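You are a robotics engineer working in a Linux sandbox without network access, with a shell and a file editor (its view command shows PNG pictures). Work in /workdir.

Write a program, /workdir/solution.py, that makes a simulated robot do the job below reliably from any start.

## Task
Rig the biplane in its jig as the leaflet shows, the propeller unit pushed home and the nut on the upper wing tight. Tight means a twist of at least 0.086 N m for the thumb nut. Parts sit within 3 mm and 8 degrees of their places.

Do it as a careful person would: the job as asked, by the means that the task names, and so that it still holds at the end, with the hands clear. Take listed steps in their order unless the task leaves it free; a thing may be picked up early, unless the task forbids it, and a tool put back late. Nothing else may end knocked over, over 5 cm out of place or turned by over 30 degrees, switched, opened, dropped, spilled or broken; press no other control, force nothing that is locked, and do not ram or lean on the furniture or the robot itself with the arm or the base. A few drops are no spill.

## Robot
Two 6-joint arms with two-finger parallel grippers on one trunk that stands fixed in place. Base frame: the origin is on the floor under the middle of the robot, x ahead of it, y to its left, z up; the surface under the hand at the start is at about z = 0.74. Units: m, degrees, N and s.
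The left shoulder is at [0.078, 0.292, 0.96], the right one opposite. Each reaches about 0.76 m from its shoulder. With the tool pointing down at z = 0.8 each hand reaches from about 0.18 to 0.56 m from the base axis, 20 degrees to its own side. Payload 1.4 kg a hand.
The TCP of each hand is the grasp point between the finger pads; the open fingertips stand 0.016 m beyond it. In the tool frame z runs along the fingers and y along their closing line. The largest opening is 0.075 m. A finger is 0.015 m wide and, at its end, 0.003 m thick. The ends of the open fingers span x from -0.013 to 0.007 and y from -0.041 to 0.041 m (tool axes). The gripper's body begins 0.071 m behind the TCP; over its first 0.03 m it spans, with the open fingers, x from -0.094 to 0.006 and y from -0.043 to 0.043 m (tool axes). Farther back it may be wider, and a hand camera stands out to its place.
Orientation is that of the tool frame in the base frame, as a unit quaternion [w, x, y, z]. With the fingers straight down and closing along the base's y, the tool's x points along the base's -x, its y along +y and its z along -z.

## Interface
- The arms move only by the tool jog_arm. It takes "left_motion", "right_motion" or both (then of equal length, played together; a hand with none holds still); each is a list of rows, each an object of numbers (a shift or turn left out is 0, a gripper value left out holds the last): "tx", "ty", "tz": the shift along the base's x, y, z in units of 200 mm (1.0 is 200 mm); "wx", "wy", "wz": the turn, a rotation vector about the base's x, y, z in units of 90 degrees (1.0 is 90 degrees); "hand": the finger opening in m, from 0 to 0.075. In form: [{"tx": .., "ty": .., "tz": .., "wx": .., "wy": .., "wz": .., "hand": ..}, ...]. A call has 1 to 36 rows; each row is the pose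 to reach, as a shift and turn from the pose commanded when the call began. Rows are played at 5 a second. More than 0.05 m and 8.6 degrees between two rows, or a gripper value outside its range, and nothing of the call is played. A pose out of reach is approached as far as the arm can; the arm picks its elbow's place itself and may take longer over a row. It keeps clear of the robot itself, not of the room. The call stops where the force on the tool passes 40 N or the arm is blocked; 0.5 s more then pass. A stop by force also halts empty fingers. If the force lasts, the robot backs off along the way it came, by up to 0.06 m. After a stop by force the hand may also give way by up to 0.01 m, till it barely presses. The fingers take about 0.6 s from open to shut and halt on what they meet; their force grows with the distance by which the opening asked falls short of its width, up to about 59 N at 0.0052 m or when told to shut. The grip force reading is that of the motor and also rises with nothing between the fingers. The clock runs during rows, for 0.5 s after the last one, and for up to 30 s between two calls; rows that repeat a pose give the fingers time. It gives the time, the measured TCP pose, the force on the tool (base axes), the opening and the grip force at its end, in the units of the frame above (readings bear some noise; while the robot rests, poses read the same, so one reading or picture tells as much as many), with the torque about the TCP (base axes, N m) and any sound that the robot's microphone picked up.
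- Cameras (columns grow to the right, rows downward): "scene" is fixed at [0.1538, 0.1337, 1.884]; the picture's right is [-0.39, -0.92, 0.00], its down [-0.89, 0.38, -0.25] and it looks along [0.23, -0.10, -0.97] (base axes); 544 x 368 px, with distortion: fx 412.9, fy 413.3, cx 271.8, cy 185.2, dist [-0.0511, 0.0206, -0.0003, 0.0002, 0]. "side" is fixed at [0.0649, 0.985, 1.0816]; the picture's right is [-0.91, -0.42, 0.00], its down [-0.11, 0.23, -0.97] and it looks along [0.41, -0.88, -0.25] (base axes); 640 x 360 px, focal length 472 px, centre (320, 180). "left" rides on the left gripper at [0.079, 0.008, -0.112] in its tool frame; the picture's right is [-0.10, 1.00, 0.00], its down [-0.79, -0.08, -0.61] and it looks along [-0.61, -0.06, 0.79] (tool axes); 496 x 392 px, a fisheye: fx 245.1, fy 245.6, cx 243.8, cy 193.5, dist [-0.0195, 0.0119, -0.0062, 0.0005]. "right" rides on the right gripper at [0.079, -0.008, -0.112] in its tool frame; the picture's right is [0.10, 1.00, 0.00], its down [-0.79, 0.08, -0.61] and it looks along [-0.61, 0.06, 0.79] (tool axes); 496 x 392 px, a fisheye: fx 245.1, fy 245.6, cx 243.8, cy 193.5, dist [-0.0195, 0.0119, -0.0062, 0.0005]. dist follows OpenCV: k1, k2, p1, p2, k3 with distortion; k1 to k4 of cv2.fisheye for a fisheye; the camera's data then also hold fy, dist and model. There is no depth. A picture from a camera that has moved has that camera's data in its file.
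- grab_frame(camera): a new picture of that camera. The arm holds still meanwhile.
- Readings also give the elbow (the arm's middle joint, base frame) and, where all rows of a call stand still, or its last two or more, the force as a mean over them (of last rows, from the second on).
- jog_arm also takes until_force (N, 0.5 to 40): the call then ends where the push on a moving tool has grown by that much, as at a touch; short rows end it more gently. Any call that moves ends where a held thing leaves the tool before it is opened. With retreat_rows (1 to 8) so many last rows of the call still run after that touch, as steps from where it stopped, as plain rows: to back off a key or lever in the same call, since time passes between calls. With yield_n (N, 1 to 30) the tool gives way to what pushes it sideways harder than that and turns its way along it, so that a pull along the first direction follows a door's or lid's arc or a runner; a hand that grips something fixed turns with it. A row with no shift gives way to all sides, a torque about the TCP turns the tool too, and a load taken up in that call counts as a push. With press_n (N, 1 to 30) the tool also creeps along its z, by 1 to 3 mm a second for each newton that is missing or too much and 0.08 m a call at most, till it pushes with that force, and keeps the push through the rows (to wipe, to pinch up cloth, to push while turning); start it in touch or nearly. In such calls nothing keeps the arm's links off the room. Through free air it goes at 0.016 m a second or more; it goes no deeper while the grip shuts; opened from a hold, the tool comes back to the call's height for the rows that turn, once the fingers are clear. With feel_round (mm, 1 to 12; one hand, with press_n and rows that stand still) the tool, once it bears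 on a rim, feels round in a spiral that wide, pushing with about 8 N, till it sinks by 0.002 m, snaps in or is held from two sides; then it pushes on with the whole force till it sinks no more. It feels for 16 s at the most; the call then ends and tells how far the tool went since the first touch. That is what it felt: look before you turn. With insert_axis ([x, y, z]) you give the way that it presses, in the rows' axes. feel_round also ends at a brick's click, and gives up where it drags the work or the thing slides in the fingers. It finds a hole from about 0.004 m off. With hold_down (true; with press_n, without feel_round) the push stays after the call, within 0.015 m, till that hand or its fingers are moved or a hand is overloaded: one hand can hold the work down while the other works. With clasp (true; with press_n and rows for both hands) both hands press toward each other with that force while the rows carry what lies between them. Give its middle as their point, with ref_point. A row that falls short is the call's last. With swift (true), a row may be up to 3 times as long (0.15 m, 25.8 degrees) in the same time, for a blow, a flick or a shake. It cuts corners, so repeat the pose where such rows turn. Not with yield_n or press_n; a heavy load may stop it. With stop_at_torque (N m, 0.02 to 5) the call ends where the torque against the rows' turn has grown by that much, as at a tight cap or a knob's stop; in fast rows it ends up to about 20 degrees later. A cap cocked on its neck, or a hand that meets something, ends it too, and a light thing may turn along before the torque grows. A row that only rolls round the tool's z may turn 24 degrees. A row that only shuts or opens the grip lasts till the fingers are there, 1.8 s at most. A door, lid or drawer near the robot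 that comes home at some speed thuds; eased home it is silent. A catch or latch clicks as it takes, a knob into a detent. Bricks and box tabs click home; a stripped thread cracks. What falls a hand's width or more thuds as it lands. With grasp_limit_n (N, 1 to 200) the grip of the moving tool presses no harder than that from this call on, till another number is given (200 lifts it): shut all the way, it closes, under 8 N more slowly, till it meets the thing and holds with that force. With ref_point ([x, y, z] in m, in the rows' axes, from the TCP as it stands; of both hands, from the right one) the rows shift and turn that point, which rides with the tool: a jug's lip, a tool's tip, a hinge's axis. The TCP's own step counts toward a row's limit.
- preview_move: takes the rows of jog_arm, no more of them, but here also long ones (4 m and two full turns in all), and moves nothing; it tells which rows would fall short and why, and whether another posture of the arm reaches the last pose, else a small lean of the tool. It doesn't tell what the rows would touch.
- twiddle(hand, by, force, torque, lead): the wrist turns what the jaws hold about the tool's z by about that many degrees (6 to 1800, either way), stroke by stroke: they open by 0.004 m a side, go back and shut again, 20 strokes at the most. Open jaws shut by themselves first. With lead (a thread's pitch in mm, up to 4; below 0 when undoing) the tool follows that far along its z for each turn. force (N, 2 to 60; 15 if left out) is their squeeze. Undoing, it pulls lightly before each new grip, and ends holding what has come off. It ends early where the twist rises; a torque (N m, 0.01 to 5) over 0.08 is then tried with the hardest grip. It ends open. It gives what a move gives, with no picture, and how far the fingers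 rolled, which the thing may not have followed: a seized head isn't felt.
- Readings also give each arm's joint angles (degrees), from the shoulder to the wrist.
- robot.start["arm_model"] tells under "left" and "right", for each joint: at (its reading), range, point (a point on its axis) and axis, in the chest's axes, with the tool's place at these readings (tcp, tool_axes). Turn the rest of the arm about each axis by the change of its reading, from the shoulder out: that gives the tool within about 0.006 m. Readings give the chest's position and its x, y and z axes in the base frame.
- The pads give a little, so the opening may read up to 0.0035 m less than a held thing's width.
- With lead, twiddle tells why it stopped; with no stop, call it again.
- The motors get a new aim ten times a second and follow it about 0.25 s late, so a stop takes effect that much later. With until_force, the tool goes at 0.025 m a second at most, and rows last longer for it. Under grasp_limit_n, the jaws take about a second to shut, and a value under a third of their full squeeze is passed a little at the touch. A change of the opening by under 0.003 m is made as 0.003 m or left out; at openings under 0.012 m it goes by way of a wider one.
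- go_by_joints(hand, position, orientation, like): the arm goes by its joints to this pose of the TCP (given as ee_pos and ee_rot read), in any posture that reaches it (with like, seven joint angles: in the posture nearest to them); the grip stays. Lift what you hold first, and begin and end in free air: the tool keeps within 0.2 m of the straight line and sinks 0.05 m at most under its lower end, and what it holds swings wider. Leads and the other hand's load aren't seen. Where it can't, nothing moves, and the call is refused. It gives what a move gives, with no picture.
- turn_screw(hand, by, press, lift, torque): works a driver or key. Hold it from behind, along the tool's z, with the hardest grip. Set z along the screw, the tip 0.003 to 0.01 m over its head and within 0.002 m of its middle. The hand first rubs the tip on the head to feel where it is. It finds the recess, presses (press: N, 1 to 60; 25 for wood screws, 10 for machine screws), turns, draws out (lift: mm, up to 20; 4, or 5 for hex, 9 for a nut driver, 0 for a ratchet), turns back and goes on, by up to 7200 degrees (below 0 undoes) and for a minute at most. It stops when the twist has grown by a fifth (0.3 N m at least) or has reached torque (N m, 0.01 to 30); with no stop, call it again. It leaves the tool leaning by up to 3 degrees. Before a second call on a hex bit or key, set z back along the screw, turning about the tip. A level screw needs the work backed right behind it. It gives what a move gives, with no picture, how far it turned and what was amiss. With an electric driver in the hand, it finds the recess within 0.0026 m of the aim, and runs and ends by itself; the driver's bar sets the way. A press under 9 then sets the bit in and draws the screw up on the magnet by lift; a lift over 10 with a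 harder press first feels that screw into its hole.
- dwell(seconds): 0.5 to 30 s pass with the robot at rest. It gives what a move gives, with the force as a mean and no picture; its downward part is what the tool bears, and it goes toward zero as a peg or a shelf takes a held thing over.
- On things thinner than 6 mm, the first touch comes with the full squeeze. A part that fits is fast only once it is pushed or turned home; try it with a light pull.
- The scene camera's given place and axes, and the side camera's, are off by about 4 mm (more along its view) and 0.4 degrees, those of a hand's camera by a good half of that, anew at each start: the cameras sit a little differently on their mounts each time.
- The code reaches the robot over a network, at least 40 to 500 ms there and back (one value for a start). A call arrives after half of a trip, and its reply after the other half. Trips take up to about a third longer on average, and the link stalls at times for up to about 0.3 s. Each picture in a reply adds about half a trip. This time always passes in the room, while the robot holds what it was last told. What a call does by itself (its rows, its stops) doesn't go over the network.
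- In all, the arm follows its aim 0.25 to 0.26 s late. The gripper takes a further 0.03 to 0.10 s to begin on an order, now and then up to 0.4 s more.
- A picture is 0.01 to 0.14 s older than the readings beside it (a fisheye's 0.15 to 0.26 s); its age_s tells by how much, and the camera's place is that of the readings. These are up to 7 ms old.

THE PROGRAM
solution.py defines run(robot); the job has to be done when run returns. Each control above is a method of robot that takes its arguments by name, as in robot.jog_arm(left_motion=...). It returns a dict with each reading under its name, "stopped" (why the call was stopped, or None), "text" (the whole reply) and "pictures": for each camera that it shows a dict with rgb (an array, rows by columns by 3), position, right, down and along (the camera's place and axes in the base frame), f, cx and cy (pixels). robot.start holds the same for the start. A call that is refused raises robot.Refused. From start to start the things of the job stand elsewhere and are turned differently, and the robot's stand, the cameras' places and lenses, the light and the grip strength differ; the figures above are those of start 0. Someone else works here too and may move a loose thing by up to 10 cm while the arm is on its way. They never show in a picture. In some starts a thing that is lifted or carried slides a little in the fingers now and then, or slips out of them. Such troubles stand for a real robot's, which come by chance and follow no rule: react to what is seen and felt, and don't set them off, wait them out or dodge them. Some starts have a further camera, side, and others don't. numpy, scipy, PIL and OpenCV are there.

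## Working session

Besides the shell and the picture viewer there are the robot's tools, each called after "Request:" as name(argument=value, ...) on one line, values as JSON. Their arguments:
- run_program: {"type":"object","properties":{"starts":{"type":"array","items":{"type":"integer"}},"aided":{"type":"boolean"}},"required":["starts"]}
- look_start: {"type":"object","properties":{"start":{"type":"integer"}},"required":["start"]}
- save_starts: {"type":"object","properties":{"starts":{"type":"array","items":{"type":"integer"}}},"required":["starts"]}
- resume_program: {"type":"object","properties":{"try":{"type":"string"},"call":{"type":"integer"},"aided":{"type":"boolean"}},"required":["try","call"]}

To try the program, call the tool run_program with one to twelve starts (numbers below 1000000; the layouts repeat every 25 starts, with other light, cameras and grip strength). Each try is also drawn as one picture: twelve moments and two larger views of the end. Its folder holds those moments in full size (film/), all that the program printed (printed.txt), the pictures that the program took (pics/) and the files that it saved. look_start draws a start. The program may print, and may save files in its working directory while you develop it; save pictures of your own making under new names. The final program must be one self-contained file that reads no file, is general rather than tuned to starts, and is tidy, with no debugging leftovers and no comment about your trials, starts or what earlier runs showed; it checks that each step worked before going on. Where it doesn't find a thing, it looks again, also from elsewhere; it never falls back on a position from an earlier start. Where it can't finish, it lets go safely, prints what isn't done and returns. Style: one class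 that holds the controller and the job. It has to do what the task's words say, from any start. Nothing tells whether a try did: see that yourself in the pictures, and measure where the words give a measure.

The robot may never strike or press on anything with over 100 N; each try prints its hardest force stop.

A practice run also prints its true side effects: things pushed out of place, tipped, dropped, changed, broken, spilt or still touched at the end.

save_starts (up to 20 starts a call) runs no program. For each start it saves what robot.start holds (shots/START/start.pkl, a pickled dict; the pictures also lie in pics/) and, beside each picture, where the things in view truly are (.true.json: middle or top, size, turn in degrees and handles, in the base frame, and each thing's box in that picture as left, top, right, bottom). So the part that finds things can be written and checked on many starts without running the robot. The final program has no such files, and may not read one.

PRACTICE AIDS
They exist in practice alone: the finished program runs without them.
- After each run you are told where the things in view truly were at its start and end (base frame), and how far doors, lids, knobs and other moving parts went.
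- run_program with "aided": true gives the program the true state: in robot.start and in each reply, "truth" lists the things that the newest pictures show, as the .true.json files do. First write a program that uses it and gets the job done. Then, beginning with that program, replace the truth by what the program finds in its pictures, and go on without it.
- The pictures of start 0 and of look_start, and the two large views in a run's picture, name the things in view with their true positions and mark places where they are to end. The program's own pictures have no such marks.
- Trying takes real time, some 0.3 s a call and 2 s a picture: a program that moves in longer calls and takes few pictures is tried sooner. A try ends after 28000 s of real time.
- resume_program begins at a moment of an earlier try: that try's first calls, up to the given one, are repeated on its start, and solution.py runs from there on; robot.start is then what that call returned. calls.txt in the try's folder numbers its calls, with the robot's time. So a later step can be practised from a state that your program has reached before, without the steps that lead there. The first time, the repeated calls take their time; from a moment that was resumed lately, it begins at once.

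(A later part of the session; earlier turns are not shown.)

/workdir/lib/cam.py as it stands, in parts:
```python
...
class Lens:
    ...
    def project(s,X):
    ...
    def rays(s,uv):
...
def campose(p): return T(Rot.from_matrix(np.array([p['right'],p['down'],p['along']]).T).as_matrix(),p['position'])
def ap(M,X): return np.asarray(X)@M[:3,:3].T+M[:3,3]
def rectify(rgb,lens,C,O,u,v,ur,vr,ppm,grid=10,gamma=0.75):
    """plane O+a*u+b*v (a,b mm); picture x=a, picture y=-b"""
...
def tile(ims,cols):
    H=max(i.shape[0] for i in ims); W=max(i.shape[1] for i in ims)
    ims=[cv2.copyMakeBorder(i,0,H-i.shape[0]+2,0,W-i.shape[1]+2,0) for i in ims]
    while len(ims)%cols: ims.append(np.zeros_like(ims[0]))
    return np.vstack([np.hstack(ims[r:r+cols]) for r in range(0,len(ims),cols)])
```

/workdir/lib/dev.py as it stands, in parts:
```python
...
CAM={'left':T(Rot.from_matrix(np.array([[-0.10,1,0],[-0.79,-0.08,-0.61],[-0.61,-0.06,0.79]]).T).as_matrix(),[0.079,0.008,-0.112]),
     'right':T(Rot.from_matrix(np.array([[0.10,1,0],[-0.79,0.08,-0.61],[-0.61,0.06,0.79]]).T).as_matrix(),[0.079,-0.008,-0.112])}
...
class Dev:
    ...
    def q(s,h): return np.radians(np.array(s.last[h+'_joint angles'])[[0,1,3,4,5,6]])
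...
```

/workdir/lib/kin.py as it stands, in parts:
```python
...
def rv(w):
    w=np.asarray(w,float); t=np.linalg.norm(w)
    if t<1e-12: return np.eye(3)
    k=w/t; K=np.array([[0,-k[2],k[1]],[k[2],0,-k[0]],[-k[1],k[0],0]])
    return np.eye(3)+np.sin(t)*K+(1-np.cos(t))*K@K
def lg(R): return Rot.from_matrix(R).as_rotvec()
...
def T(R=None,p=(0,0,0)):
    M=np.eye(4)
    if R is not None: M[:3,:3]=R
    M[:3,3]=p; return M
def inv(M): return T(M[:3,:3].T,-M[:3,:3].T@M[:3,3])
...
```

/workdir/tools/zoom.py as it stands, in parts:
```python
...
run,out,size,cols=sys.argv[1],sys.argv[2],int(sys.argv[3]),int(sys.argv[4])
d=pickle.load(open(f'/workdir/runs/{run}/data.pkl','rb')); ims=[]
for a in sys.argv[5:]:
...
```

View /workdir/v/a.png

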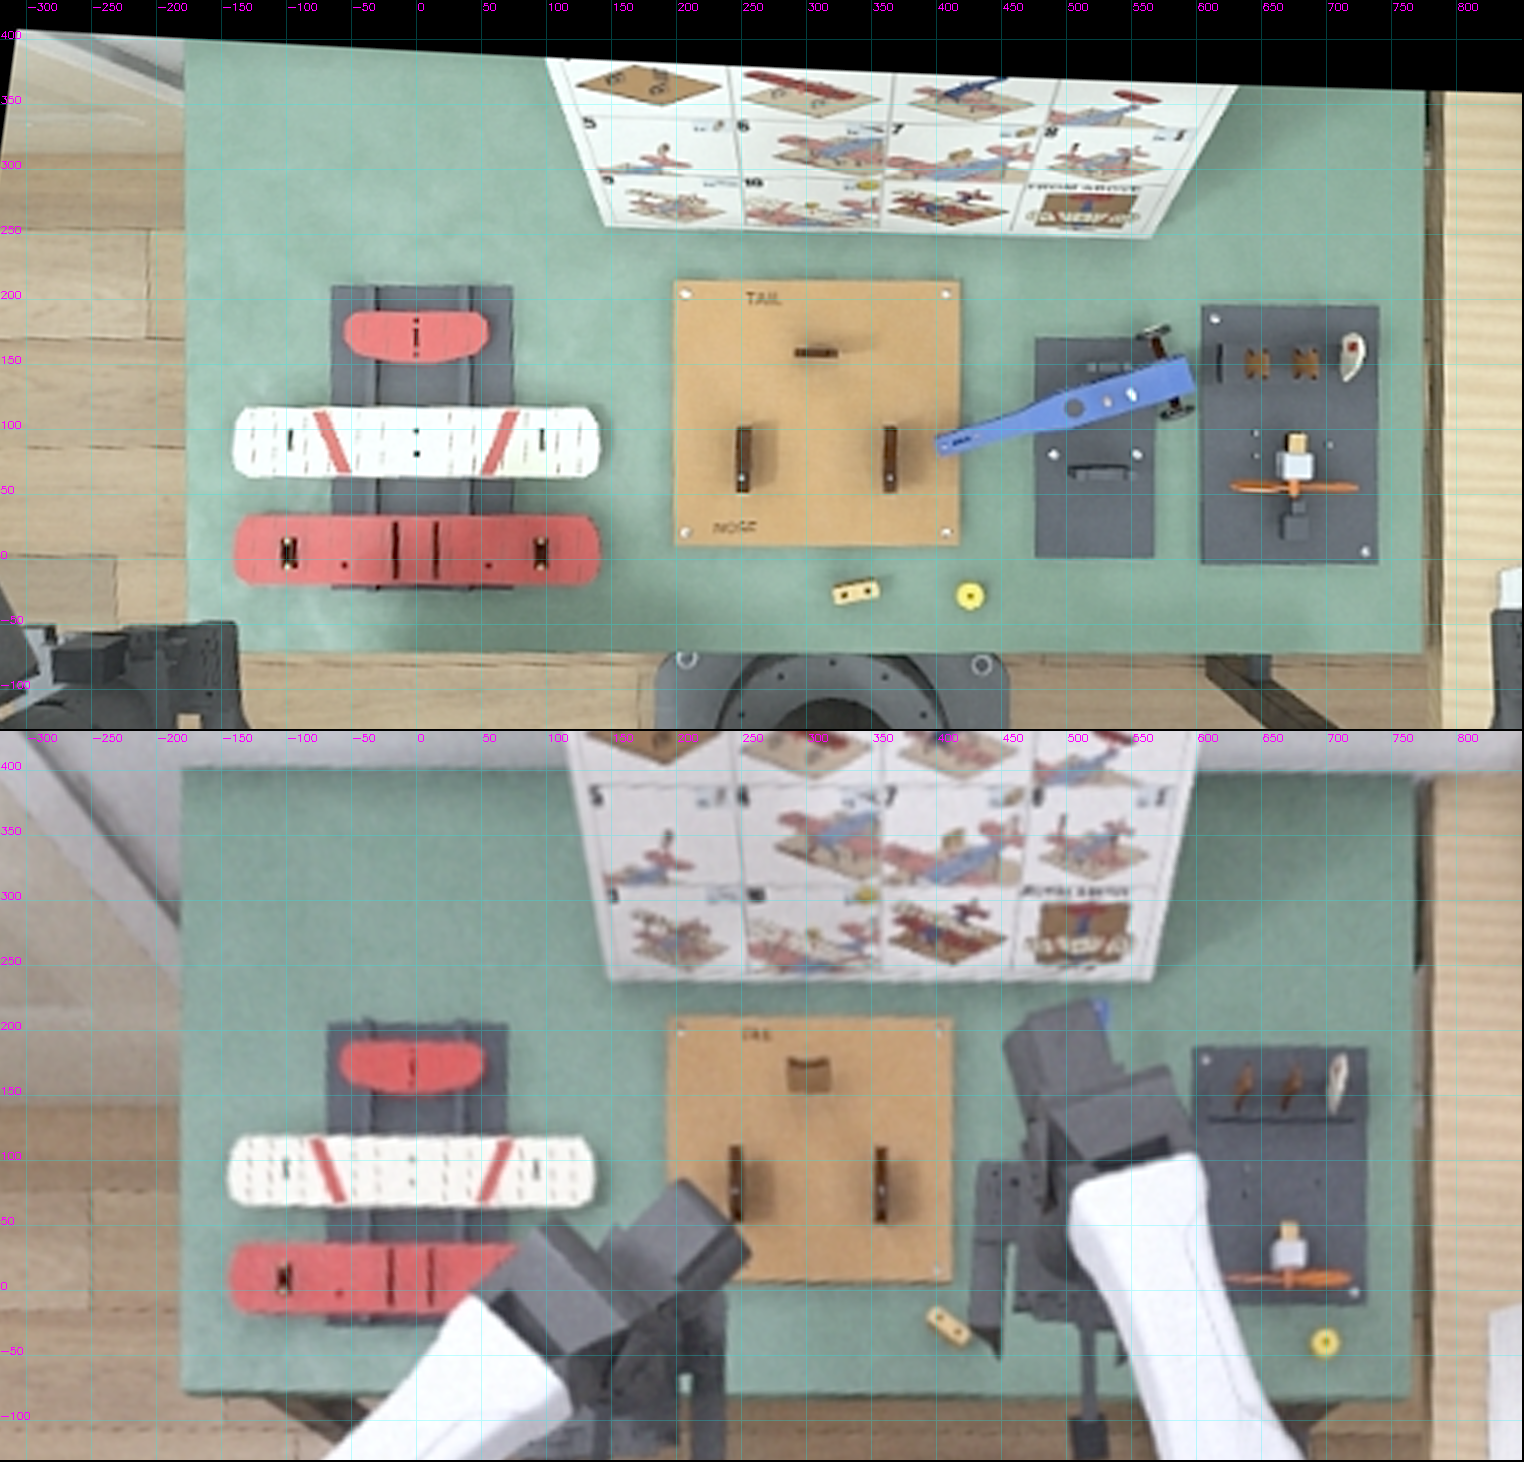

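```bash
cd /workdir; cat > lib/vis.py <<'E'
import numpy as np, cv2
from scipy.spatial import ConvexHull
from cam import *

PAINT=dict(green=(100,140,112),mdf=(200,145,85),burnt=(62,34,20),grey=(66,66,74),red=(205,62,55),cream=(240,235,210),blue=(52,92,190),
    birch=(215,180,120),walnut=(130,75,35),yellow=(225,195,40),steel=(190,190,195),orange=(225,110,35),black=(40,40,42),hole=(30,22,20),paper=(225,222,215),
    hand=(55,52,52),line=(130,60,52),seat=(70,70,72))

class Model:
    """convex solids (mm points, paint, side paint, axis); points only move, topology from the first build"""
    def __init__(s,solids):
        s.V=[];s.N=[];s.D=[];s.col=[];s.E=[];s.span=[];s.vspan=[];s.mat=[];s.flat=[]
        nv=nf=0
        for pts,paint,side,axis in solids:
            pts=np.asarray(pts,float)/1000; hull=ConvexHull(pts); planes=[]
            for eq in hull.equations:
                if not any(eq[:3]@q[:3]>0.99999 for q in planes): planes.append(eq)
            planes=np.array(planes); on=np.abs(pts@planes[:,:3].T+planes[:,3])<2e-6
            flat=side=='flat'
            for a in range(len(planes)):
                s.mat.append(side if side and not flat and abs(planes[a,axis])<0.9 else paint); s.flat.append(flat)
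                for b in range(a):
                    k=np.flatnonzero(on[:,a]&on[:,b])
                    if len(k)>=2:
                        t=pts[k]@np.cross(planes[a,:3],planes[b,:3]); i,j=k[t.argmin()],k[t.argmax()]
                        if np.linalg.norm(pts[i]-pts[j])>4e-4: s.E.append((nv+i,nv+j,nf+a,nf+b))
            s.V.append(pts); s.N.append(planes[:,:3]); s.D.append(-planes[:,3])
            s.span.append((nf,nf+len(planes))); s.vspan.append((nv,nv+len(pts))); nv+=len(pts); nf+=len(planes)
        s.mid=np.array([(v.min(0)+v.max(0))/2 for v in s.V]); s.rad=np.array([np.linalg.norm(v-m,axis=1).max() for v,m in zip(s.V,s.mid)])
        s.V=np.vstack(s.V); s.N=np.vstack(s.N); s.D=np.concatenate(s.D); s.E=np.array(s.E); s.flat=np.array(s.flat)
        s.col=np.array([PAINT[m] for m in s.mat],float)
        s.sharp=(s.N[s.E[:,2]]*s.N[s.E[:,3]]).sum(1)<0.8
    def cast(s,o,r,depth,face):
        """nearer hits of the rays r from o overwrite depth and face; returns which rays were hit"""
        hit=np.zeros(len(r),bool); c=s.mid-o; dist=np.linalg.norm(c,axis=1)
        lim=np.where(dist>s.rad,np.sqrt(np.maximum(dist**2-s.rad**2,0)),-9)
        near=(c.astype(np.float32)@r.T.astype(np.float32))>=(lim-1e-6)[:,None].astype(np.float32); gap=s.D-s.N@o
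        for i in np.flatnonzero(near.any(1)):
            k=np.flatnonzero(near[i]); a,b=s.span[i]; den=s.N[a:b]@r[k].T; t=gap[a:b,None]/np.where(np.abs(den)<1e-12,1e-12,den)
            tin=np.where(den<0,t,-9); f=tin.argmax(0); tin=tin.max(0)
            ok=(tin<np.where(den>=0,t,9).min(0))&(tin>0)&(tin<depth[k]); k=k[ok]
            depth[k]=tin[ok]; face[k]=a+f[ok]; hit[k]=True
        return hit

def cast(bodies,C,rays):
    n=len(rays); depth=np.full(n,9.); face=np.zeros(n,int); who=np.full(n,-1); col=np.full((n,3),np.nan); nor=np.zeros((n,3))
    for i,(m,P) in enumerate(bodies):
        M=inv(P)@C; h=m.cast(M[:3,3],rays@M[:3,:3].T,depth,face)
        who[h]=i; nor[h]=m.N[face[h]]@P[:3,:3].T; col[h]=m.col[face[h]]*(0.68+0.32*nor[h,2:])
    return who,face,depth,col,nor

def render(bodies,lens,C,uv):
    who,face,depth,col,nor=cast(bodies,C,lens.rays(uv.reshape(-1,2)))
    return np.nan_to_num(col).reshape(uv.shape[:2]+(3,)),who.reshape(uv.shape[:2])

def outline(bodies,which,lens,C,spacing=5.,rim=66):
    """visible edge points of the bodies listed in which"""
    out=[]
    for i in which:
        m,P=bodies[i]; M=inv(C)@P; o=inv(M)[:3,3]; front=m.N@o>m.D; fa,fb=front[m.E[:,2]],front[m.E[:,3]]
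        E=m.E[(fa^fb)|(fa&fb&m.sharp&~m.flat[m.E[:,2]])]
        A,B=ap(M,m.V[E[:,0]]),ap(M,m.V[E[:,1]]); a,b=np.linalg.norm(A,axis=1),np.linalg.norm(B,axis=1)
        ang=np.arccos(np.clip((A*B).sum(1)/a/b,-1,1)); px=ang*lens.f[0]
        n=np.where(px>1.5,np.maximum(np.round(px/(spacing*np.sqrt(np.maximum(px/60,1)))),1),0).astype(int)
        e=np.repeat(np.arange(len(E)),n); f=(np.arange(len(e))-np.repeat(np.cumsum(n)-n,n)+0.5)/n[e]
        wa,wb=np.sin((1-f)*ang[e])/a[e],np.sin(f*ang[e])/b[e]; t=wb/(wa+wb)
        X=A[e]+t[:,None]*(B-A)[e]; u=lens.project(X); tan=lens.project(X+1e-4*(B-A)[e])-u; tan/=np.linalg.norm(tan,axis=1,keepdims=True)+1e-12
        ok=(X[:,2]>np.cos(np.radians(rim))*np.linalg.norm(X,axis=1))&(u>4).all(1)&(u<[lens.w-5,lens.h-5]).all(1)
        if lens.fish: ok&=np.linalg.norm(u-lens.c,axis=1)<252
        out.append(np.c_[np.full(len(e),i),E[e],t,u,tan,np.linalg.norm(X,axis=1),np.minimum(px[e],9)][ok])
    S=np.vstack(out); u=S[:,6:8]; n=S[:,[9,8]]*[-1,1]
    who,face,depth,col,nor=cast(bodies,C,lens.rays(u[:,None]+np.array([-2,-.4,.4,2])[:,None]*n[:,None]).reshape(-1,3))
    who,face,depth=[x.reshape(-1,4) for x in (who,face,depth)]; col=col.reshape(-1,4,3); nor=nor.reshape(-1,4,3)
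    near=np.abs(depth[:,1:3]-S[:,10:11])<0.025*S[:,10:11]; own=(who[:,1:3]==S[:,:1])&((face[:,1:3]==S[:,3:4])|(face[:,1:3]==S[:,4:5]))
    lc=np.log(col+12); step=lc[:,2]-lc[:,1]
    differ=~(np.abs(step).max(1)<0.03)|(np.abs(depth[:,1]-depth[:,2])>0.004)|((nor[:,1]*nor[:,2]).sum(1)<0.8)
    ok=own.any(1)&differ&(depth[:,1:3].min(1)>S[:,10]*0.97)
    narrow=np.maximum(np.nan_to_num(np.abs(lc[:,0]-lc[:,1]),nan=0).max(1),np.nan_to_num(np.abs(lc[:,3]-lc[:,2]),nan=0).max(1))
    side=np.stack([np.where(np.isnan(lc[:,0]),lc[:,1],(lc[:,0]+lc[:,1])/2),np.where(np.isnan(lc[:,3]),lc[:,2],(lc[:,2]+lc[:,3])/2)],1)
    R=dict(body=S[:,0].astype(int),v=S[:,1:3].astype(int),t=S[:,5],u=u,n=n,side=side,who=who[:,[0,3]],narrow=narrow,len=S[:,11])
    R={k:v[ok] for k,v in R.items()}; R['X']=np.zeros((ok.sum(),3))
    for i in which:
        k=R['body']==i; V=bodies[i][0].V; R['X'][k]=V[R['v'][k,0]]*(1-R['t'][k,None])+V[R['v'][k,1]]*R['t'][k,None]
    return R

def chroma(l): return l-l.mean(-1,keepdims=True)
def match(img,S,reach,tint=None,K=4):
    """candidate edge places along each sample's normal, with how well their colours fit"""
    u,n=S['u'],S['n']; N=len(u); h=0.5 if reach<10 else 1.; w=int(round(1.5/h+.01)); s=np.arange(-reach-w*h-h,reach+w*h+h+.01,h)
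    if N==0: S['off']=S['score']=np.zeros((0,K)); S['w']=np.zeros(0); return S
    pts=u[:,None]+s[:,None]*n[:,None]; tan=(n[:,::-1]*[1,-1]*np.clip(S['len']/5,0.3,1.3)[:,None])[:,None]
    prof=sum(cv2.remap(img,(pts+k*tan).astype(np.float32),None,cv2.INTER_CUBIC if h<1 else cv2.INTER_LINEAR,borderMode=cv2.BORDER_REPLICATE) for k in (-1,0,1))/3
    prof=np.maximum(prof,0); lp=np.log(prof+12); A,B=lp[:,:-2*w],lp[:,2*w:]; m=A.shape[1]
    G=prof[:,w+1:w+1+m]-prof[:,w-1:w-1+m]; g=np.linalg.norm(G,axis=2)
    peak=(g[:,1:-1]>=g[:,:-2])&(g[:,1:-1]>g[:,2:])
    off=s[w+1:w+m-1]+h*0.5*(g[:,:-2]-g[:,2:])/np.minimum(g[:,:-2]-2*g[:,1:-1]+g[:,2:],-1e-6)
    A,B=A[:,1:-1],B[:,1:-1]; D=B-A; E=(S['side'][:,1]-S['side'][:,0]); known=~np.isnan(E[:,0]); E=np.nan_to_num(E)[:,None]*0.8
    Ec,El=chroma(E),E.mean(2); nc=np.linalg.norm(Ec,axis=2)
    cost=((chroma(D)-Ec)**2).sum(2)/(0.09+0.35*nc)**2+(D.mean(2)-El)**2/(0.3+0.35*np.abs(El))**2
    cost[~known]=1.5
    if tint is not None:
        for k,X in enumerate((A,B)):
            e=np.nan_to_num(S['side'][:,k])[:,None]; c=(chroma(X-tint-e)**2).sum(2)/(0.16+0.3*nc+0.15*~known[:,None])**2+((X-tint-e).mean(2)/0.7)**2
            cost+=np.where(np.isnan(S['side'][:,k,:1]),0,c*np.where(known,0.5,1)[:,None])
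    gg=(g[:,1:-1]/(2*h))**2; score=peak*np.exp(-cost/2)*gg/(gg+7**2)
    k=np.argsort(-score,axis=1)[:,:K]; S['off']=np.take_along_axis(off,k,1); S['score']=np.take_along_axis(score,k,1)
    S['w']=1/(1+4*S['narrow'])
    return S

def pick(S,moved,sigma):
    """residual and weight of each sample, given how far it has moved along its normal"""
    r=S['off']-moved[:,None]; p=S['score']*np.exp(-0.5*(r/sigma)**2); tot=p.sum(1)
    return (p*r).sum(1)/(tot+1e-12),tot/(tot+0.08)

def jac(lens,Xc,n):
    """image shift along n per shift of the camera-frame point"""
    u=lens.project(Xc); return u,np.stack([((lens.project(Xc+d)-u)*n).sum(1) for d in np.eye(3)*1e-5],1)/1e-5
E
cat > lib/shapes.py <<'E'
import numpy as np
def prism(poly,a,b,paint,side=None,axis=2):
    """outline in the two other axes (in their order), from a to b along axis"""
    return np.array([np.insert(np.array(p,float),axis,h) for h in (a,b) for p in poly]),paint,side,axis
def box(x0,x1,y0,y1,z0,z1,paint,side=None,axis=2):
    return np.array([(x,y,z) for x in (x0,x1) for y in (y0,y1) for z in (z0,z1)],float),paint,side,axis
def ring(u,v,r,n=12): return [(u+r*np.cos(a),v+r*np.sin(a)) for a in (np.arange(n)+.5)*2*np.pi/n]
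def rod(u,v,r,a,b,paint,axis=2,n=12,tip=None):
    s=prism(ring(u,v,r,n),a,b,paint,None,axis)
    if tip: s=(np.vstack([s[0],prism(ring(u,v,tip[0],n),tip[1],0,paint,None,axis)[0][:n]]),)+s[1:]
    return s
def mark(poly,h,paint,axis=2): return prism(poly,h-.03,h+.03,paint,'flat',axis)
def rect(u,v,du,dv): return [(u-du,v-dv),(u+du,v-dv),(u+du,v+dv),(u-du,v+dv)]
def both(poly): return list(poly)+[(u,-v) for u,v in poly[::-1]]
E
cat > lib/models.py <<'E'
from shapes import *
import json,os
class P(dict):
    def __getattr__(s,k): return s[k]
DEF=dict(
 bench=dict(x0=-75,x1=403,y0=-768,y1=183),
 jig=dict(x0=-66,x1=139,w=110,h=8,sy=57,st=4,s0=-26,s1=26,sh=40,px=-12,py=57,tx=85,tt=3,tw=17,th=56,nw=10,ew=13,eh=60,ax=-56,bx=129,ay=100,pr=1.5,ph=45,hx=0,hz=24,hr=9),
 rack=dict(x0=-27,x1=203,w=70,h=5,ry=36,rw=3,r0=-27,r1=203,rh=15),
 stand=dict(x0=-85,x1=85,w=46,h=5,ax=-22,at=3,aw=24,ah=42,bx=58,bt=3,bw=16,bh=48,sx=-5,sy=32),
 tray=dict(x0=-152,x1=47,w=68,h=5,b0=-16,b1=16,bw=56,bh=15,sx0=-142,sx1=37,sy=58,c0=-134,c1=-114,cw=9,ch=20,d0=-111,d1=-101,dw=5,dh=24),
 lower=dict(a=128,bx=-18,by=137,cx=0,dx=18,dy=137,ey=128,t=4,ry=15.5,rw=1.5,r0=-21,r1=21,rh=8,sy=97,sx=0,sl=12,sw=4.5,sh=11,hx=-12,hy=57,hw=2),
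 upper=dict(a=128,bx=-18,by=137,cx=0,dx=18,dy=137,ey=128,t=4,h0=-8,h1=8,hw=2,sy=97,sx=0,sl=8,sw=2,p0=52,p1=63,p2=70,p3=81,px=23),
 tail=dict(ay=12,bx=-11,by=45,cx=-2,dx=10,dy=53,ey=44,t=3,h0=-12,h1=13,hw=1.7,s0=-6,s1=7,sw=1.8),
)
def bench(p): return [box(p.x0,p.x1,p.y0,p.y1,-25,0,'green')]
def jig(p):
    S=[box(p.x0,p.x1,-p.w,p.w,0,p.h,'mdf')]
    for k in (-1,1):
        S+=[box(p.s0,p.s1,k*p.sy-p.st,k*p.sy+p.st,p.h,p.sh,'mdf','burnt',1),rod(p.px,k*p.py,p.pr,p.sh,p.ph,'steel',n=8)]
        S+=[prism([(k*p.nw,p.th),(k*p.tw,p.th),(k*p.tw,p.eh),(k*p.ew,p.eh)],p.tx-p.tt,p.tx+p.tt,'mdf','burnt',0)]
    return S+[box(p.tx-p.tt,p.tx+p.tt,-p.tw,p.tw,p.h,p.th,'mdf','burnt',0)]
def rack(p): return [box(p.x0,p.x1,-p.w,p.w,0,p.h,'grey')]+[box(p.r0,p.r1,k*p.ry-p.rw,k*p.ry+p.rw,p.h,p.rh,'grey') for k in (-1,1)]
def stand(p): return [box(p.x0,p.x1,-p.w,p.w,0,p.h,'grey'),box(p.ax-p.at,p.ax+p.at,-p.aw,p.aw,p.h,p.ah,'grey'),box(p.bx-p.bt,p.bx+p.bt,-p.bw,p.bw,p.h,p.bh,'grey')]
def tray(p): return [box(p.x0,p.x1,-p.w,p.w,0,p.h,'grey'),box(p.b0,p.b1,-p.bw,p.bw,p.h,p.bh,'grey'),box(p.c0,p.c1,-p.cw,p.cw,p.h,p.ch,'grey'),box(p.d0,p.d1,-p.dw,p.dw,p.h,p.dh,'grey')]
def wing(p): return both([(-26,p.a),(p.bx,p.by),(p.cx,140),(p.dx,p.dy),(26,p.ey)])
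def lower(p):
    S=[prism(wing(p),0,p.t,'red')]
    for k in (-1,1):
        S+=[box(p.r0,p.r1,k*p.ry-p.rw,k*p.ry+p.rw,p.t,p.rh,'burnt'),box(p.sx-p.sl,p.sx+p.sl,k*p.sy-p.sw,k*p.sy+p.sw,p.t,p.sh,'burnt'),mark(rect(p.hx,k*p.hy,p.hw,p.hw),p.t,'hole')]
    return S
def upper(p):
    S=[prism(wing(p),0,p.t,'cream')]+[mark(rect(x,0,p.hw,p.hw),p.t,'hole') for x in (p.h0,p.h1)]
    for k in (-1,1): S+=[mark(rect(p.sx,k*p.sy,p.sl,p.sw),p.t,'hole'),mark([(-p.px,k*p.p0),(-p.px,k*p.p1),(p.px,k*p.p3),(p.px,k*p.p2)],p.t,'red')]
    return S
def tail(p):
    return [prism(both([(-19,p.ay),(p.bx,p.by),(p.cx,54),(p.dx,p.dy),(19,p.ey)]),0,p.t,'red'),mark(rect((p.s0+p.s1)/2,0,(p.s1-p.s0)/2,p.sw),p.t,'hole')]+[mark(rect(x,0,p.hw,p.hw),p.t,'hole') for x in (p.h0,p.h1)]
exec(open('/workdir/lib/models2.py').read()) if os.path.exists('/workdir/lib/models2.py') else None
PAR={k:P(v) for k,v in DEF.items()}
if os.path.exists('/workdir/fit.json'):
    for k,v in json.load(open('/workdir/fit.json')).items():
        if k in PAR: PAR[k].update({a:b for a,b in v.items() if a in PAR[k]})
def solids(k,p=None): return globals()[k](p or PAR[k])
E
cat > lib/ba.py <<'E'
import numpy as np, pickle, json, os, cv2
from vis import *
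import models
from dev import CAM
def handmask(w):
    from shapes import box
    S=[box(-100,8,-50,50,-200,-66,'hand')]
    for k in (-1,1):
        S.append((np.array([(x,k*(w/2+y),z) for x,y,z in [(9,-2,18),(-15,-2,18),(9,6,18),(-15,6,18),(10,-3,-72),(-98,-3,-72),(10,36,-72),(-98,36,-72),(10,36,-52),(-98,36,-52)]]),'hand',None,2))
    return Model(S)
def step(M,d,about=None):
    c=M[:3,3] if about is None else about
    R=rv(d[3:]); return T(R@M[:3,:3],c+R@(M[:3,3]-c)+d[:3])
class Scene:
    """one run's frames: bodies name->[kind,pose,free dof mask]"""
    def __init__(s,run):
        s.run=run; d=pickle.load(open(f'/workdir/runs/{run}/data.pkl','rb')); s.data=d; s.F=d['frames']; s.B={}
        for f in s.F: f['lens']=Lens(f); f['C0']=campose(f); f['C']=f['C0'].copy(); f['img']=f['rgb'].astype(np.float32); f['tint']=None
        s.path=f'/workdir/runs/{run}/poses.pkl'
        if os.path.exists(s.path):
            Cs,s.B=pickle.load(open(s.path,'rb'))
            for f,C in zip(s.F,Cs): f['C']=C
    def save(s): pickle.dump(([f['C'] for f in s.F],s.B),open(s.path,'wb'))
    def bodies(s,f):
        B=[(MOD[k],P) for k,P,_ in s.B.values()]
        if f['cam'] in CAM: B.append((MASK,f['C']@inv(CAM[f['cam']])))
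        return B
    def samples(s,f,reach,names=None,spacing=5):
        L=list(s.B); S=outline(s.bodies(f),[i for i,k in enumerate(L) if names is None or k in names],f['lens'],f['C'],spacing)
        ok=(S['who']!=len(L)).all(1)
        if 'leaflet' in L: ok&=(S['who']!=L.index('leaflet')).all(1)
        S={k:v[ok] for k,v in S.items()}
        return match(f['img'],S,reach,f['tint'])
    def world(s,S):
        X=S['X'].copy()
        for i,(k,P,_) in enumerate(s.B.values()): m=S['body']==i; X[m]=ap(P,S['X'][m])
        return X
    def locate(s,f,names=None,reaches=(30,10,4)):
        for reach in reaches:
            S=s.samples(f,reach,names,8); X=s.world(S); C=f['C']
            for it,sg in enumerate(np.geomspace(min(reach/3,4),max(reach/12,.6),7)):
                Xc=ap(inv(C),X); u,g=jac(f['lens'],Xc,S['n']); g=g@C[:3,:3].T; J=-np.c_[g,np.cross(X-C[:3,3],g)]; mv=((u-S['u'])*S['n']).sum(1)
                if it==0 and reach>=20:
                    a=np.radians(np.arange(-7,7.1,1)); W=np.stack(np.meshgrid(a,a,a[::2]),-1).reshape(-1,3)@C[:3,:3].T
                    tab=(S['score'][:,None]*np.exp(-.5*((S['off'][:,None]-np.arange(-40,41)[:,None])/3.5)**2)).max(2)
                    sc=tab[np.arange(len(X)),np.clip(np.round(W@J[:,3:].T).astype(int)+40,0,80)].sum(1)
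                    C=step(C,np.r_[0,0,0,W[sc.argmax()]]); continue
                r,w=pick(S,mv,sg); w=w*S['w']/sg**2; I=np.diag([1/.006**2]*3+[1/.1**2]*3)*10
                e=np.r_[f['C0'][:3,3]-C[:3,3],lg(f['C0'][:3,:3]@C[:3,:3].T)]
                C=step(C,np.linalg.solve(J.T@(J*w[:,None])+I,J.T@(w*r)+I@e*.2))
            f['C']=C
        return np.mean(np.abs(r[w>0])),np.mean(w*sg**2/S['w'])
    def show(s,i,scale=2,names=None,box=None,gamma=0.75,pts=False):
        f=s.F[i]; L=list(s.B); S=outline(s.bodies(f),[i for i,k in enumerate(L) if names is None or k in names],f['lens'],f['C'],max(1,5/scale))
        im=f['rgb'][...,::-1]; x0,y0,x1,y1=box or (0,0,im.shape[1],im.shape[0])
        im=cv2.copyMakeBorder(im,300,300,300,300,0)[y0+300:y1+300,x0+300:x1+300]
        im=np.clip((im/max(np.percentile(im,99.5),1))**gamma*255,0,255).astype(np.uint8); im=cv2.resize(im,None,fx=scale,fy=scale,interpolation=cv2.INTER_CUBIC)
        for u in (S['u']-[x0,y0]+.5)*scale-.5:
            if 0<=u[0]<im.shape[1]-1 and 0<=u[1]<im.shape[0]-1: im[int(round(u[1])),int(round(u[0]))]=(255,255,0); im[int(round(u[1])),int(round(u[0]))-1]=(90,0,90)
        if f['cam'] in CAM: im=im[::-1,::-1].copy()
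        cv2.putText(im,str(i),(3,14),0,0.5,(255,0,255),1); return im
    def around(s,i,name,p=(0,0,0),half=.04,size=480,**kw):
        f=s.F[i]; X=ap(inv(f['C'])@s.B[name][1],np.array(p)/1000); u=np.round(f['lens'].project(X)).astype(int); h=int(half/np.linalg.norm(X)*f['lens'].f[0])
        return s.show(i,size/(2*h),box=(u[0]-h,u[1]-h,u[0]+h,u[1]+h),**kw)
    def rect(s,i,name,axis,h,ur,vr,ppm,grid=10):
        f=s.F[i]; ax=[k for k in range(3) if k!=axis]; I=np.eye(3)
        im=rectify(f['rgb'],f['lens'],inv(s.B[name][1])@f['C'],I[axis]*h/1000,I[ax[0]],I[ax[1]],ur,vr,ppm,grid)
        cv2.putText(im,str(i),(im.shape[1]-25,im.shape[0]-5),0,0.5,(255,0,255),1); return im
MOD={}; MASK=handmask(75)
def rebuild():
    for k in models.PAR: MOD[k]=Model(models.solids(k))
rebuild()
def verts(k,p): return np.vstack([x[0] for x in models.solids(k,p)])/1000
def adjust(sets,kinds,reach=4,sigs=(1.5,1,.7,.6),fixed=(),psig=1.0,cams=True,verbose=True,names=None):
    """sets: [(scene,frame idx list)]"""
    col={}; n=0
    for k in kinds:
        for a in models.PAR[k]:
            if k+'.'+a not in fixed: col[k,a]=n; n+=1
    dV={}
    for (k,a) in col:
        p=models.P(models.PAR[k]); p[a]+=.01; dV[k,a]=(verts(k,p)-verts(k,models.PAR[k]))/.01
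    items=[]
    for s,idx in sets:
        for b in s.B: col[s.run,b]=n; n+=6
        for i in idx: col[s.run,i]=n; n+=6; items.append((s,i,s.samples(s.F[i],reach,names)))
    p0={k:dict(models.PAR[k]) for k in kinds}
    for sg in sigs:
        H=np.zeros((n,n)); g_=np.zeros(n); V={k:verts(k,models.PAR[k]) for k in kinds}; st=[]
        for s,i,S in items:
            f=s.F[i]; C=f['C']
            for j,(k,P,_) in enumerate(s.B.values()):
                m=S['body']==j
                if k in V: S['X'][m]=V[k][S['v'][m,0]]*(1-S['t'][m,None])+V[k][S['v'][m,1]]*S['t'][m,None]
            X=s.world(S); u,g=jac(f['lens'],ap(inv(C),X),S['n']); g=g@C[:3,:3].T; J=np.zeros((len(X),n))
            c=col[s.run,i]; J[:,c:c+6]=-np.c_[g,np.cross(X-C[:3,3],g)]
            for j,(b,(k,P,free)) in enumerate(s.B.items()):
                m=S['body']==j; c=col[s.run,b]; J[m,c:c+6]=np.c_[g[m],np.cross(X[m]-P[:3,3],g[m])]*free
                if k in V and m.any():
                    gl=g[m]@P[:3,:3]
                    for a in models.PAR[k]:
                        if (k,a) in dV: J[m,col[k,a]]=((dV[k,a][S['v'][m,0]]*(1-S['t'][m,None])+dV[k,a][S['v'][m,1]]*S['t'][m,None])*gl).sum(1)
            r,w=pick(S,((u-S['u'])*S['n']).sum(1),sg); st.append((np.sqrt((w*r*r).sum()/(w.sum()+1e-9)),w.mean())); w=w*S['w']/sg**2
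            nz=np.flatnonzero(np.abs(J).sum(0)); J=J[:,nz]; H[np.ix_(nz,nz)]+=J.T@(J*w[:,None]); g_[nz]+=J.T@(w*r)
        pri=np.zeros(n)
        for key,c in col.items():
            if key in dV: pri[c]=1/psig**2
            elif isinstance(key[1],str): pri[c:c+6]=[1/.002**2]*3+[1/.03**2]*3
            else: pri[c:c+6]=[1/.003**2]*3+[1/.02**2]*3 if cams else 1e14
        H+=np.diag(pri); d=np.linalg.solve(H,g_)
        for (k,a) in dV: models.PAR[k][a]+=d[col[k,a]]
        for s,idx in sets:
            for b in s.B: s.B[b][1]=step(s.B[b][1],d[col[s.run,b]:][:6])
            for i in idx: s.F[i]['C']=step(s.F[i]['C'],d[col[s.run,i]:][:6])
    rebuild(); sd=np.sqrt(np.diag(np.linalg.inv(H)))
    if verbose:
        print('rms %.2f inl %.2f'%tuple(np.mean(st,0)),'worst',[(items[j][1],round(st[j][1],2)) for j in np.argsort([x[1] for x in st])[:4]])
        for k in kinds: print(k,' '.join('%s=%.1f%s'%(a,v,'?' if (k,a) in col and sd[col[k,a]]>.3 else '') for a,v in models.PAR[k].items()))
def savefit(): json.dump({k:{a:round(float(b),3) for a,b in v.items()} for k,v in models.PAR.items()},open('/workdir/fit.json','w'))
def setpar(k,**kw): models.PAR[k].update(kw); MOD[k]=Model(models.solids(k))
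FLAT=np.array([1,1,0,0,0,1]); FIX=np.zeros(6); ALL=np.ones(6)
E
cat > /tmp/a.py <<'E'
import sys,time; sys.path.insert(0,'/workdir/lib')
from ba import *
s=Scene('005_start1'); x,y=.345,.32
s.B=dict(bench=['bench',T(None,[x,y,.74]),FIX],jig=['jig',T(None,[x+.073,y-.305,.74]),FLAT],rack=['rack',T(None,[x,y,.74]),FIX],stand=['stand',T(None,[x+.083,y-.52,.74]),FIX],tray=['tray',T(None,[x+.142,y-.67,.74]),FIX],
 lower=['lower',T(None,[x,y,.755]),FIX],upper=['upper',T(None,[x+.082,y,.755]),FIX],tail=['tail',T(None,[x+.162,y,.755]),FIX])
t=time.time()
for i,f in enumerate(s.F):
    f['C']=f['C0'].copy(); r=s.locate(f); D=f['C']@inv(f['C0']); 
    if i%3==0: print(i,np.round(r,2),np.round((f['C'][:3,3]-f['C0'][:3,3])*1000,1),np.round(np.degrees(lg(D[:3,:3])),1))
print(time.time()-t); s.save()
cv2.imwrite('/workdir/v/a.png',tile([s.show(i,1.3) for i in (1,6,22,25,39,48)],3))
E
python3 /tmp/a.py
```

```text
0 [0.46 0.71] [-2.2 -1.6 -0.2] [0.2 0.2 0.3]
3 [0.76 0.42] [ 3.3  1.3 -0.3] [-0.7 -2.9 -0.3]
6 [0.7  0.49] [-5.9  3.   1.4] [-0.6 -3.8  1. ]
9 [0.69 0.48] [-2.3 -0.1  3.6] [-1.4 -3.2  0.8]
12 [0.67 0.47] [-4.  -1.2 -2.2] [-1.8 -2.6  0.4]
15 [0.61 0.5 ] [-9.   1.7 -9. ] [-0.9 -4.3  0.5]
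18 [0.66 0.36] [2.6 1.1 5.4] [-0.7 -6.8  3.4]
21 [0.59 0.55] [-3.3 -0.3 -6.8] [-2.1 -2.4  1.1]
24 [0.66 0.56] [-3.4  1.6 -4.4] [-3.6 -2.2  0.8]
27 [0.71 0.49] [-13.2   3.5  -2.3] [-3.  -2.5  1.5]
30 [0.75 0.49] [-5.1 -2.7 -4.6] [-1.5 -3.   1.4]
33 [0.55 0.56] [-1.3 -4.4  1.4] [-5.7 -0.5  0.3]
36 [0.58 0.59] [ 3.6 10.3 10.7] [-6.1  0.   2.3]
39 [0.59 0.6 ] [2.2 4.1 4.4] [-4.6  1.7  1.6]
42 [0.53 0.57] [ 2.3  1.9 -6.4] [-5.3  0.9  1.5]
45 [0.58 0.53] [-0.7  7.  -2.7] [-2.8  3.8  1.2]
48 [0.55 0.55] [-1.1  7.6  2.3] [-2.6  4.   0. ]
51 [0.42 0.61] [ 2.2 11.4 -6.3] [-1.9  3.3  1.2]
54 [0.49 0.58] [ 4.1  3.1 -2.1] [-3.   3.8  0.7]
57 [0.51 0.58] [ 3.8 -2.9  1.6] [-5.9  1.3  1.3]
60 [0.62 0.52] [8.  1.7 3.3] [-5.6  0.3  3.2]
2.390253782272339
```

View /workdir/v/a.png

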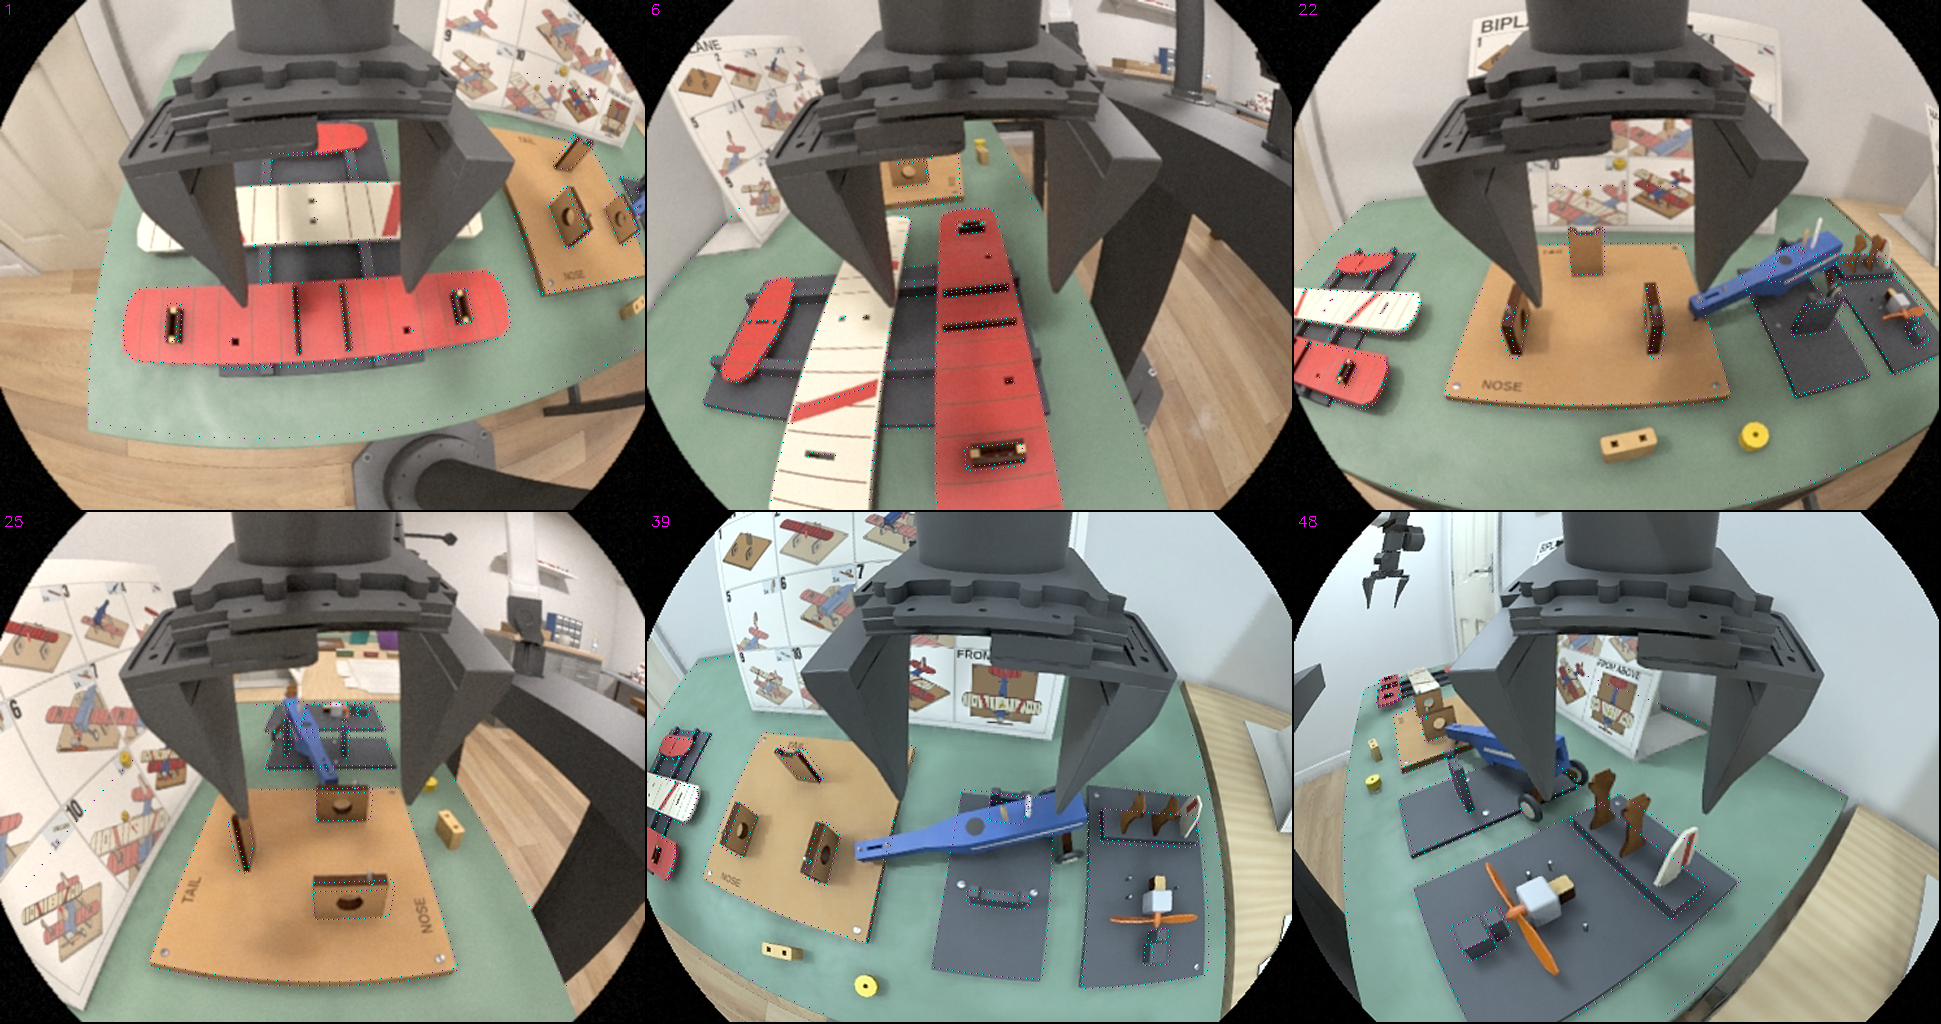

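```bash
cd /workdir; cat > /tmp/a.py <<'E'
import sys,time; sys.path.insert(0,'/workdir/lib')
from ba import *
s=Scene('005_start1')
print([(i,t['centre'][0]) for i,f in enumerate(s.F) for t in f['truth'] if t['name']=='upper wing'][:22])
K=['bench','jig','rack','stand','tray','lower','upper','tail']
idx=range(1,63); t=time.time()
s.B['upper'][2]=FLAT
fx=['jig.s0','upper.sx']
for it,(reach,sigs) in enumerate([(8,(3,2,1.5)),(6,(2,1.5,1)),(4,(1.5,1,.7)),(3,(1,.7,.6)),(3,(1,.7,.5))]):
    adjust([(s,idx)],K,reach,sigs,fx,psig=1.5,verbose=it==4)
print(time.time()-t); s.save(); savefit()
print(s.B['jig'][1].round(4))
cv2.imwrite('/workdir/v/a.png',tile([s.rect(25,'jig',1,61,(-40,40),(0,55),6,5),s.rect(34,'jig',1,-61,(-40,40),(0,55),6,5),s.rect(22,'jig',0,82,(-40,40),(15,70),6,5),
 s.rect(10,'lower',2,4,(-40,40),(-145,-75),6,5),s.rect(12,'lower',2,11,(-40,40),(-130,-60),6,5),s.rect(18,'tail',2,3,(-40,40),(-10,60),6,5)],3))
E
python3 /tmp/a.py
```

```text
[(0, 0.427), (1, 0.427), (2, 0.427), (3, 0.427), (4, 0.427), (5, 0.427), (6, 0.427), (7, 0.427), (8, 0.427), (9, 0.427), (10, 0.427), (11, 0.427), (12, 0.427), (13, 0.427), (14, 0.427), (15, 0.427), (16, 0.427), (17, 0.427), (18, 0.427), (19, 0.425), (20, 0.425), (21, 0.425)]
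rms 0.30 inl 0.63 worst [(19, np.float64(0.28)), (10, np.float64(0.55)), (29, np.float64(0.55)), (28, np.float64(0.56))]
bench x0=-82.6 x1=400.6 y0=-774.4 y1=183.4
jig x0=-69.9 x1=133.2 w=109.6 h=9.2 sy=55.0 st=4.9 s0=-26.0 s1=21.7 sh=44.9 px=-13.7 py=55.0 tx=77.8 tt=3.0 tw=16.0 th=58.9 nw=5.2 ew=11.7 eh=63.9 ax=-56.0? bx=129.0? ay=100.0? pr=1.7 ph=52.0 hx=0.0? hz=24.0? hr=9.0?
rack x0=-32.8 x1=201.4 w=69.8 h=4.9 ry=35.9 rw=3.9 r0=-32.9 r1=201.5 rh=14.6
stand x0=-90.7 x1=79.0 w=45.9 h=4.9 ax=-22.8 at=4.0 aw=22.1 ah=44.0 bx=57.3 bt=3.0 bw=16.1 bh=53.7 sx=-5.0? sy=32.0?
tray x0=-154.8 x1=44.6 w=67.7 h=5.3 b0=-15.1 b1=14.9 bw=55.9 bh=15.7 sx0=-142.0? sx1=37.0? sy=58.0? c0=-133.8 c1=-115.8 cw=8.8 ch=19.8 d0=-113.8 d1=-104.0 dw=4.8 dh=24.9
lower a=127.9 bx=-19.9 by=136.7 cx=-5.7? dx=14.2? dy=137.6 ey=129.6 t=4.2 ry=15.5 rw=1.6 r0=-21.9 r1=18.2 rh=8.2 sy=95.8 sx=-2.0 sl=11.4 sw=5.0 sh=10.9 hx=-11.9 hy=57.3 hw=2.4
upper a=128.2 bx=-19.2 by=137.6 cx=-5.3? dx=14.3? dy=137.9 ey=129.9 t=4.1 h0=-8.9 h1=9.1 hw=2.0 sy=95.8 sx=0.0 sl=10.3 sw=1.8 p0=48.5 p1=59.8 p2=68.0 p3=79.6 px=24.2
tail ay=15.9? bx=-12.2 by=46.0 cx=-2.4 dx=11.7 dy=54.2 ey=46.0 t=2.8 h0=-13.1? h1=12.9? hw=1.5? s0=-6.0? s1=6.8? sw=1.4
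6.813470125198364
[[ 1.000e+00 -7.000e-04  0.000e+00  4.172e-01]
 [ 7.000e-04  1.000e+00  0.000e+00  1.540e-02]
 [ 0.000e+00  0.000e+00  1.000e+00  7.400e-01]
 [ 0.000e+00  0.000e+00  0.000e+00  1.000e+00]]
```

View /workdir/v/a.png

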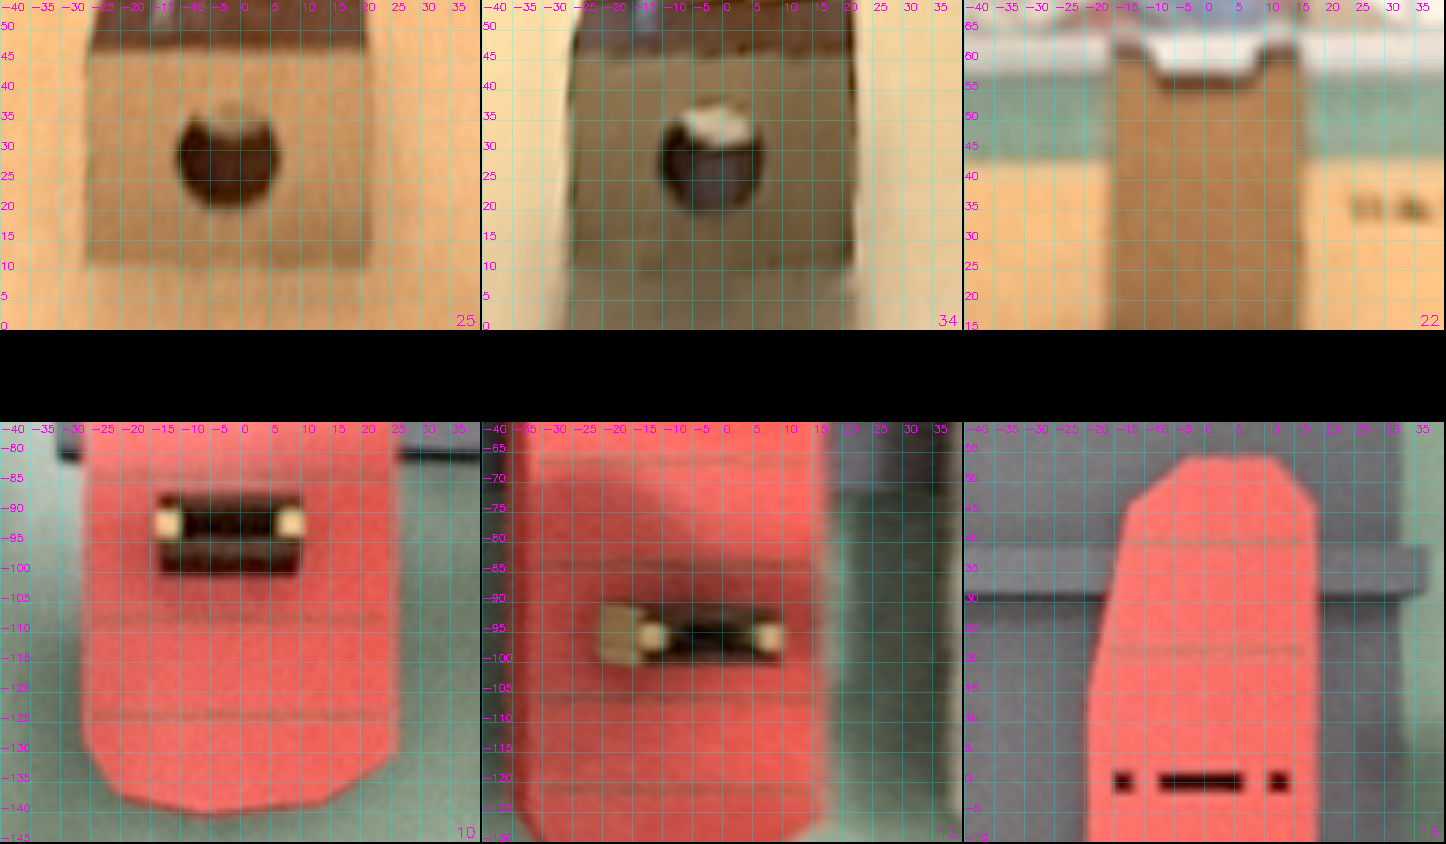

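```bash
cd /workdir; cat > /tmp/a.py <<'E'
import sys,time; sys.path.insert(0,'/workdir/lib')
from ba import *
s=Scene('005_start1')
R=Rz(108)@Ry(9); F=T(R,np.array([.453,-.168,.778])-R@[.0378,0,.0135])
s.B['fus']=['jig',F,ALL]; s.B['st']=['jig',T(None,[.487,-.314,.745]),ALL]; s.B['fin']=['jig',T(None,[.487,-.386,.745]),ALL]
s.B['pr']=['jig',T(Rz(-1),[.410,-.349,.756]),ALL]
cv2.imwrite('/workdir/v/a.png',tile([s.rect(45,'fus',1,13,(-70,50),(-45,70),4),s.rect(41,'fus',1,8,(-70,145),(-45,70),4),
 s.rect(36,'fus',2,30,(-70,50),(-45,45),4),s.rect(39,'fus',2,28,(-70,145),(-45,45),4)],2))
cv2.imwrite('/workdir/v/b.png',tile([s.rect(44,'st',1,1.5,(-25,25),(0,70),6,5),s.rect(49,'fin',1,-1.5,(-25,30),(0,70),6,5),s.rect(47,'pr',2,0,(-30,30),(-55,15),6,5),s.rect(49,'fus',0,-58.7,(-40,40),(-40,35),6,5)],4))
E
python3 /tmp/a.py
```

```text
(no output)
```

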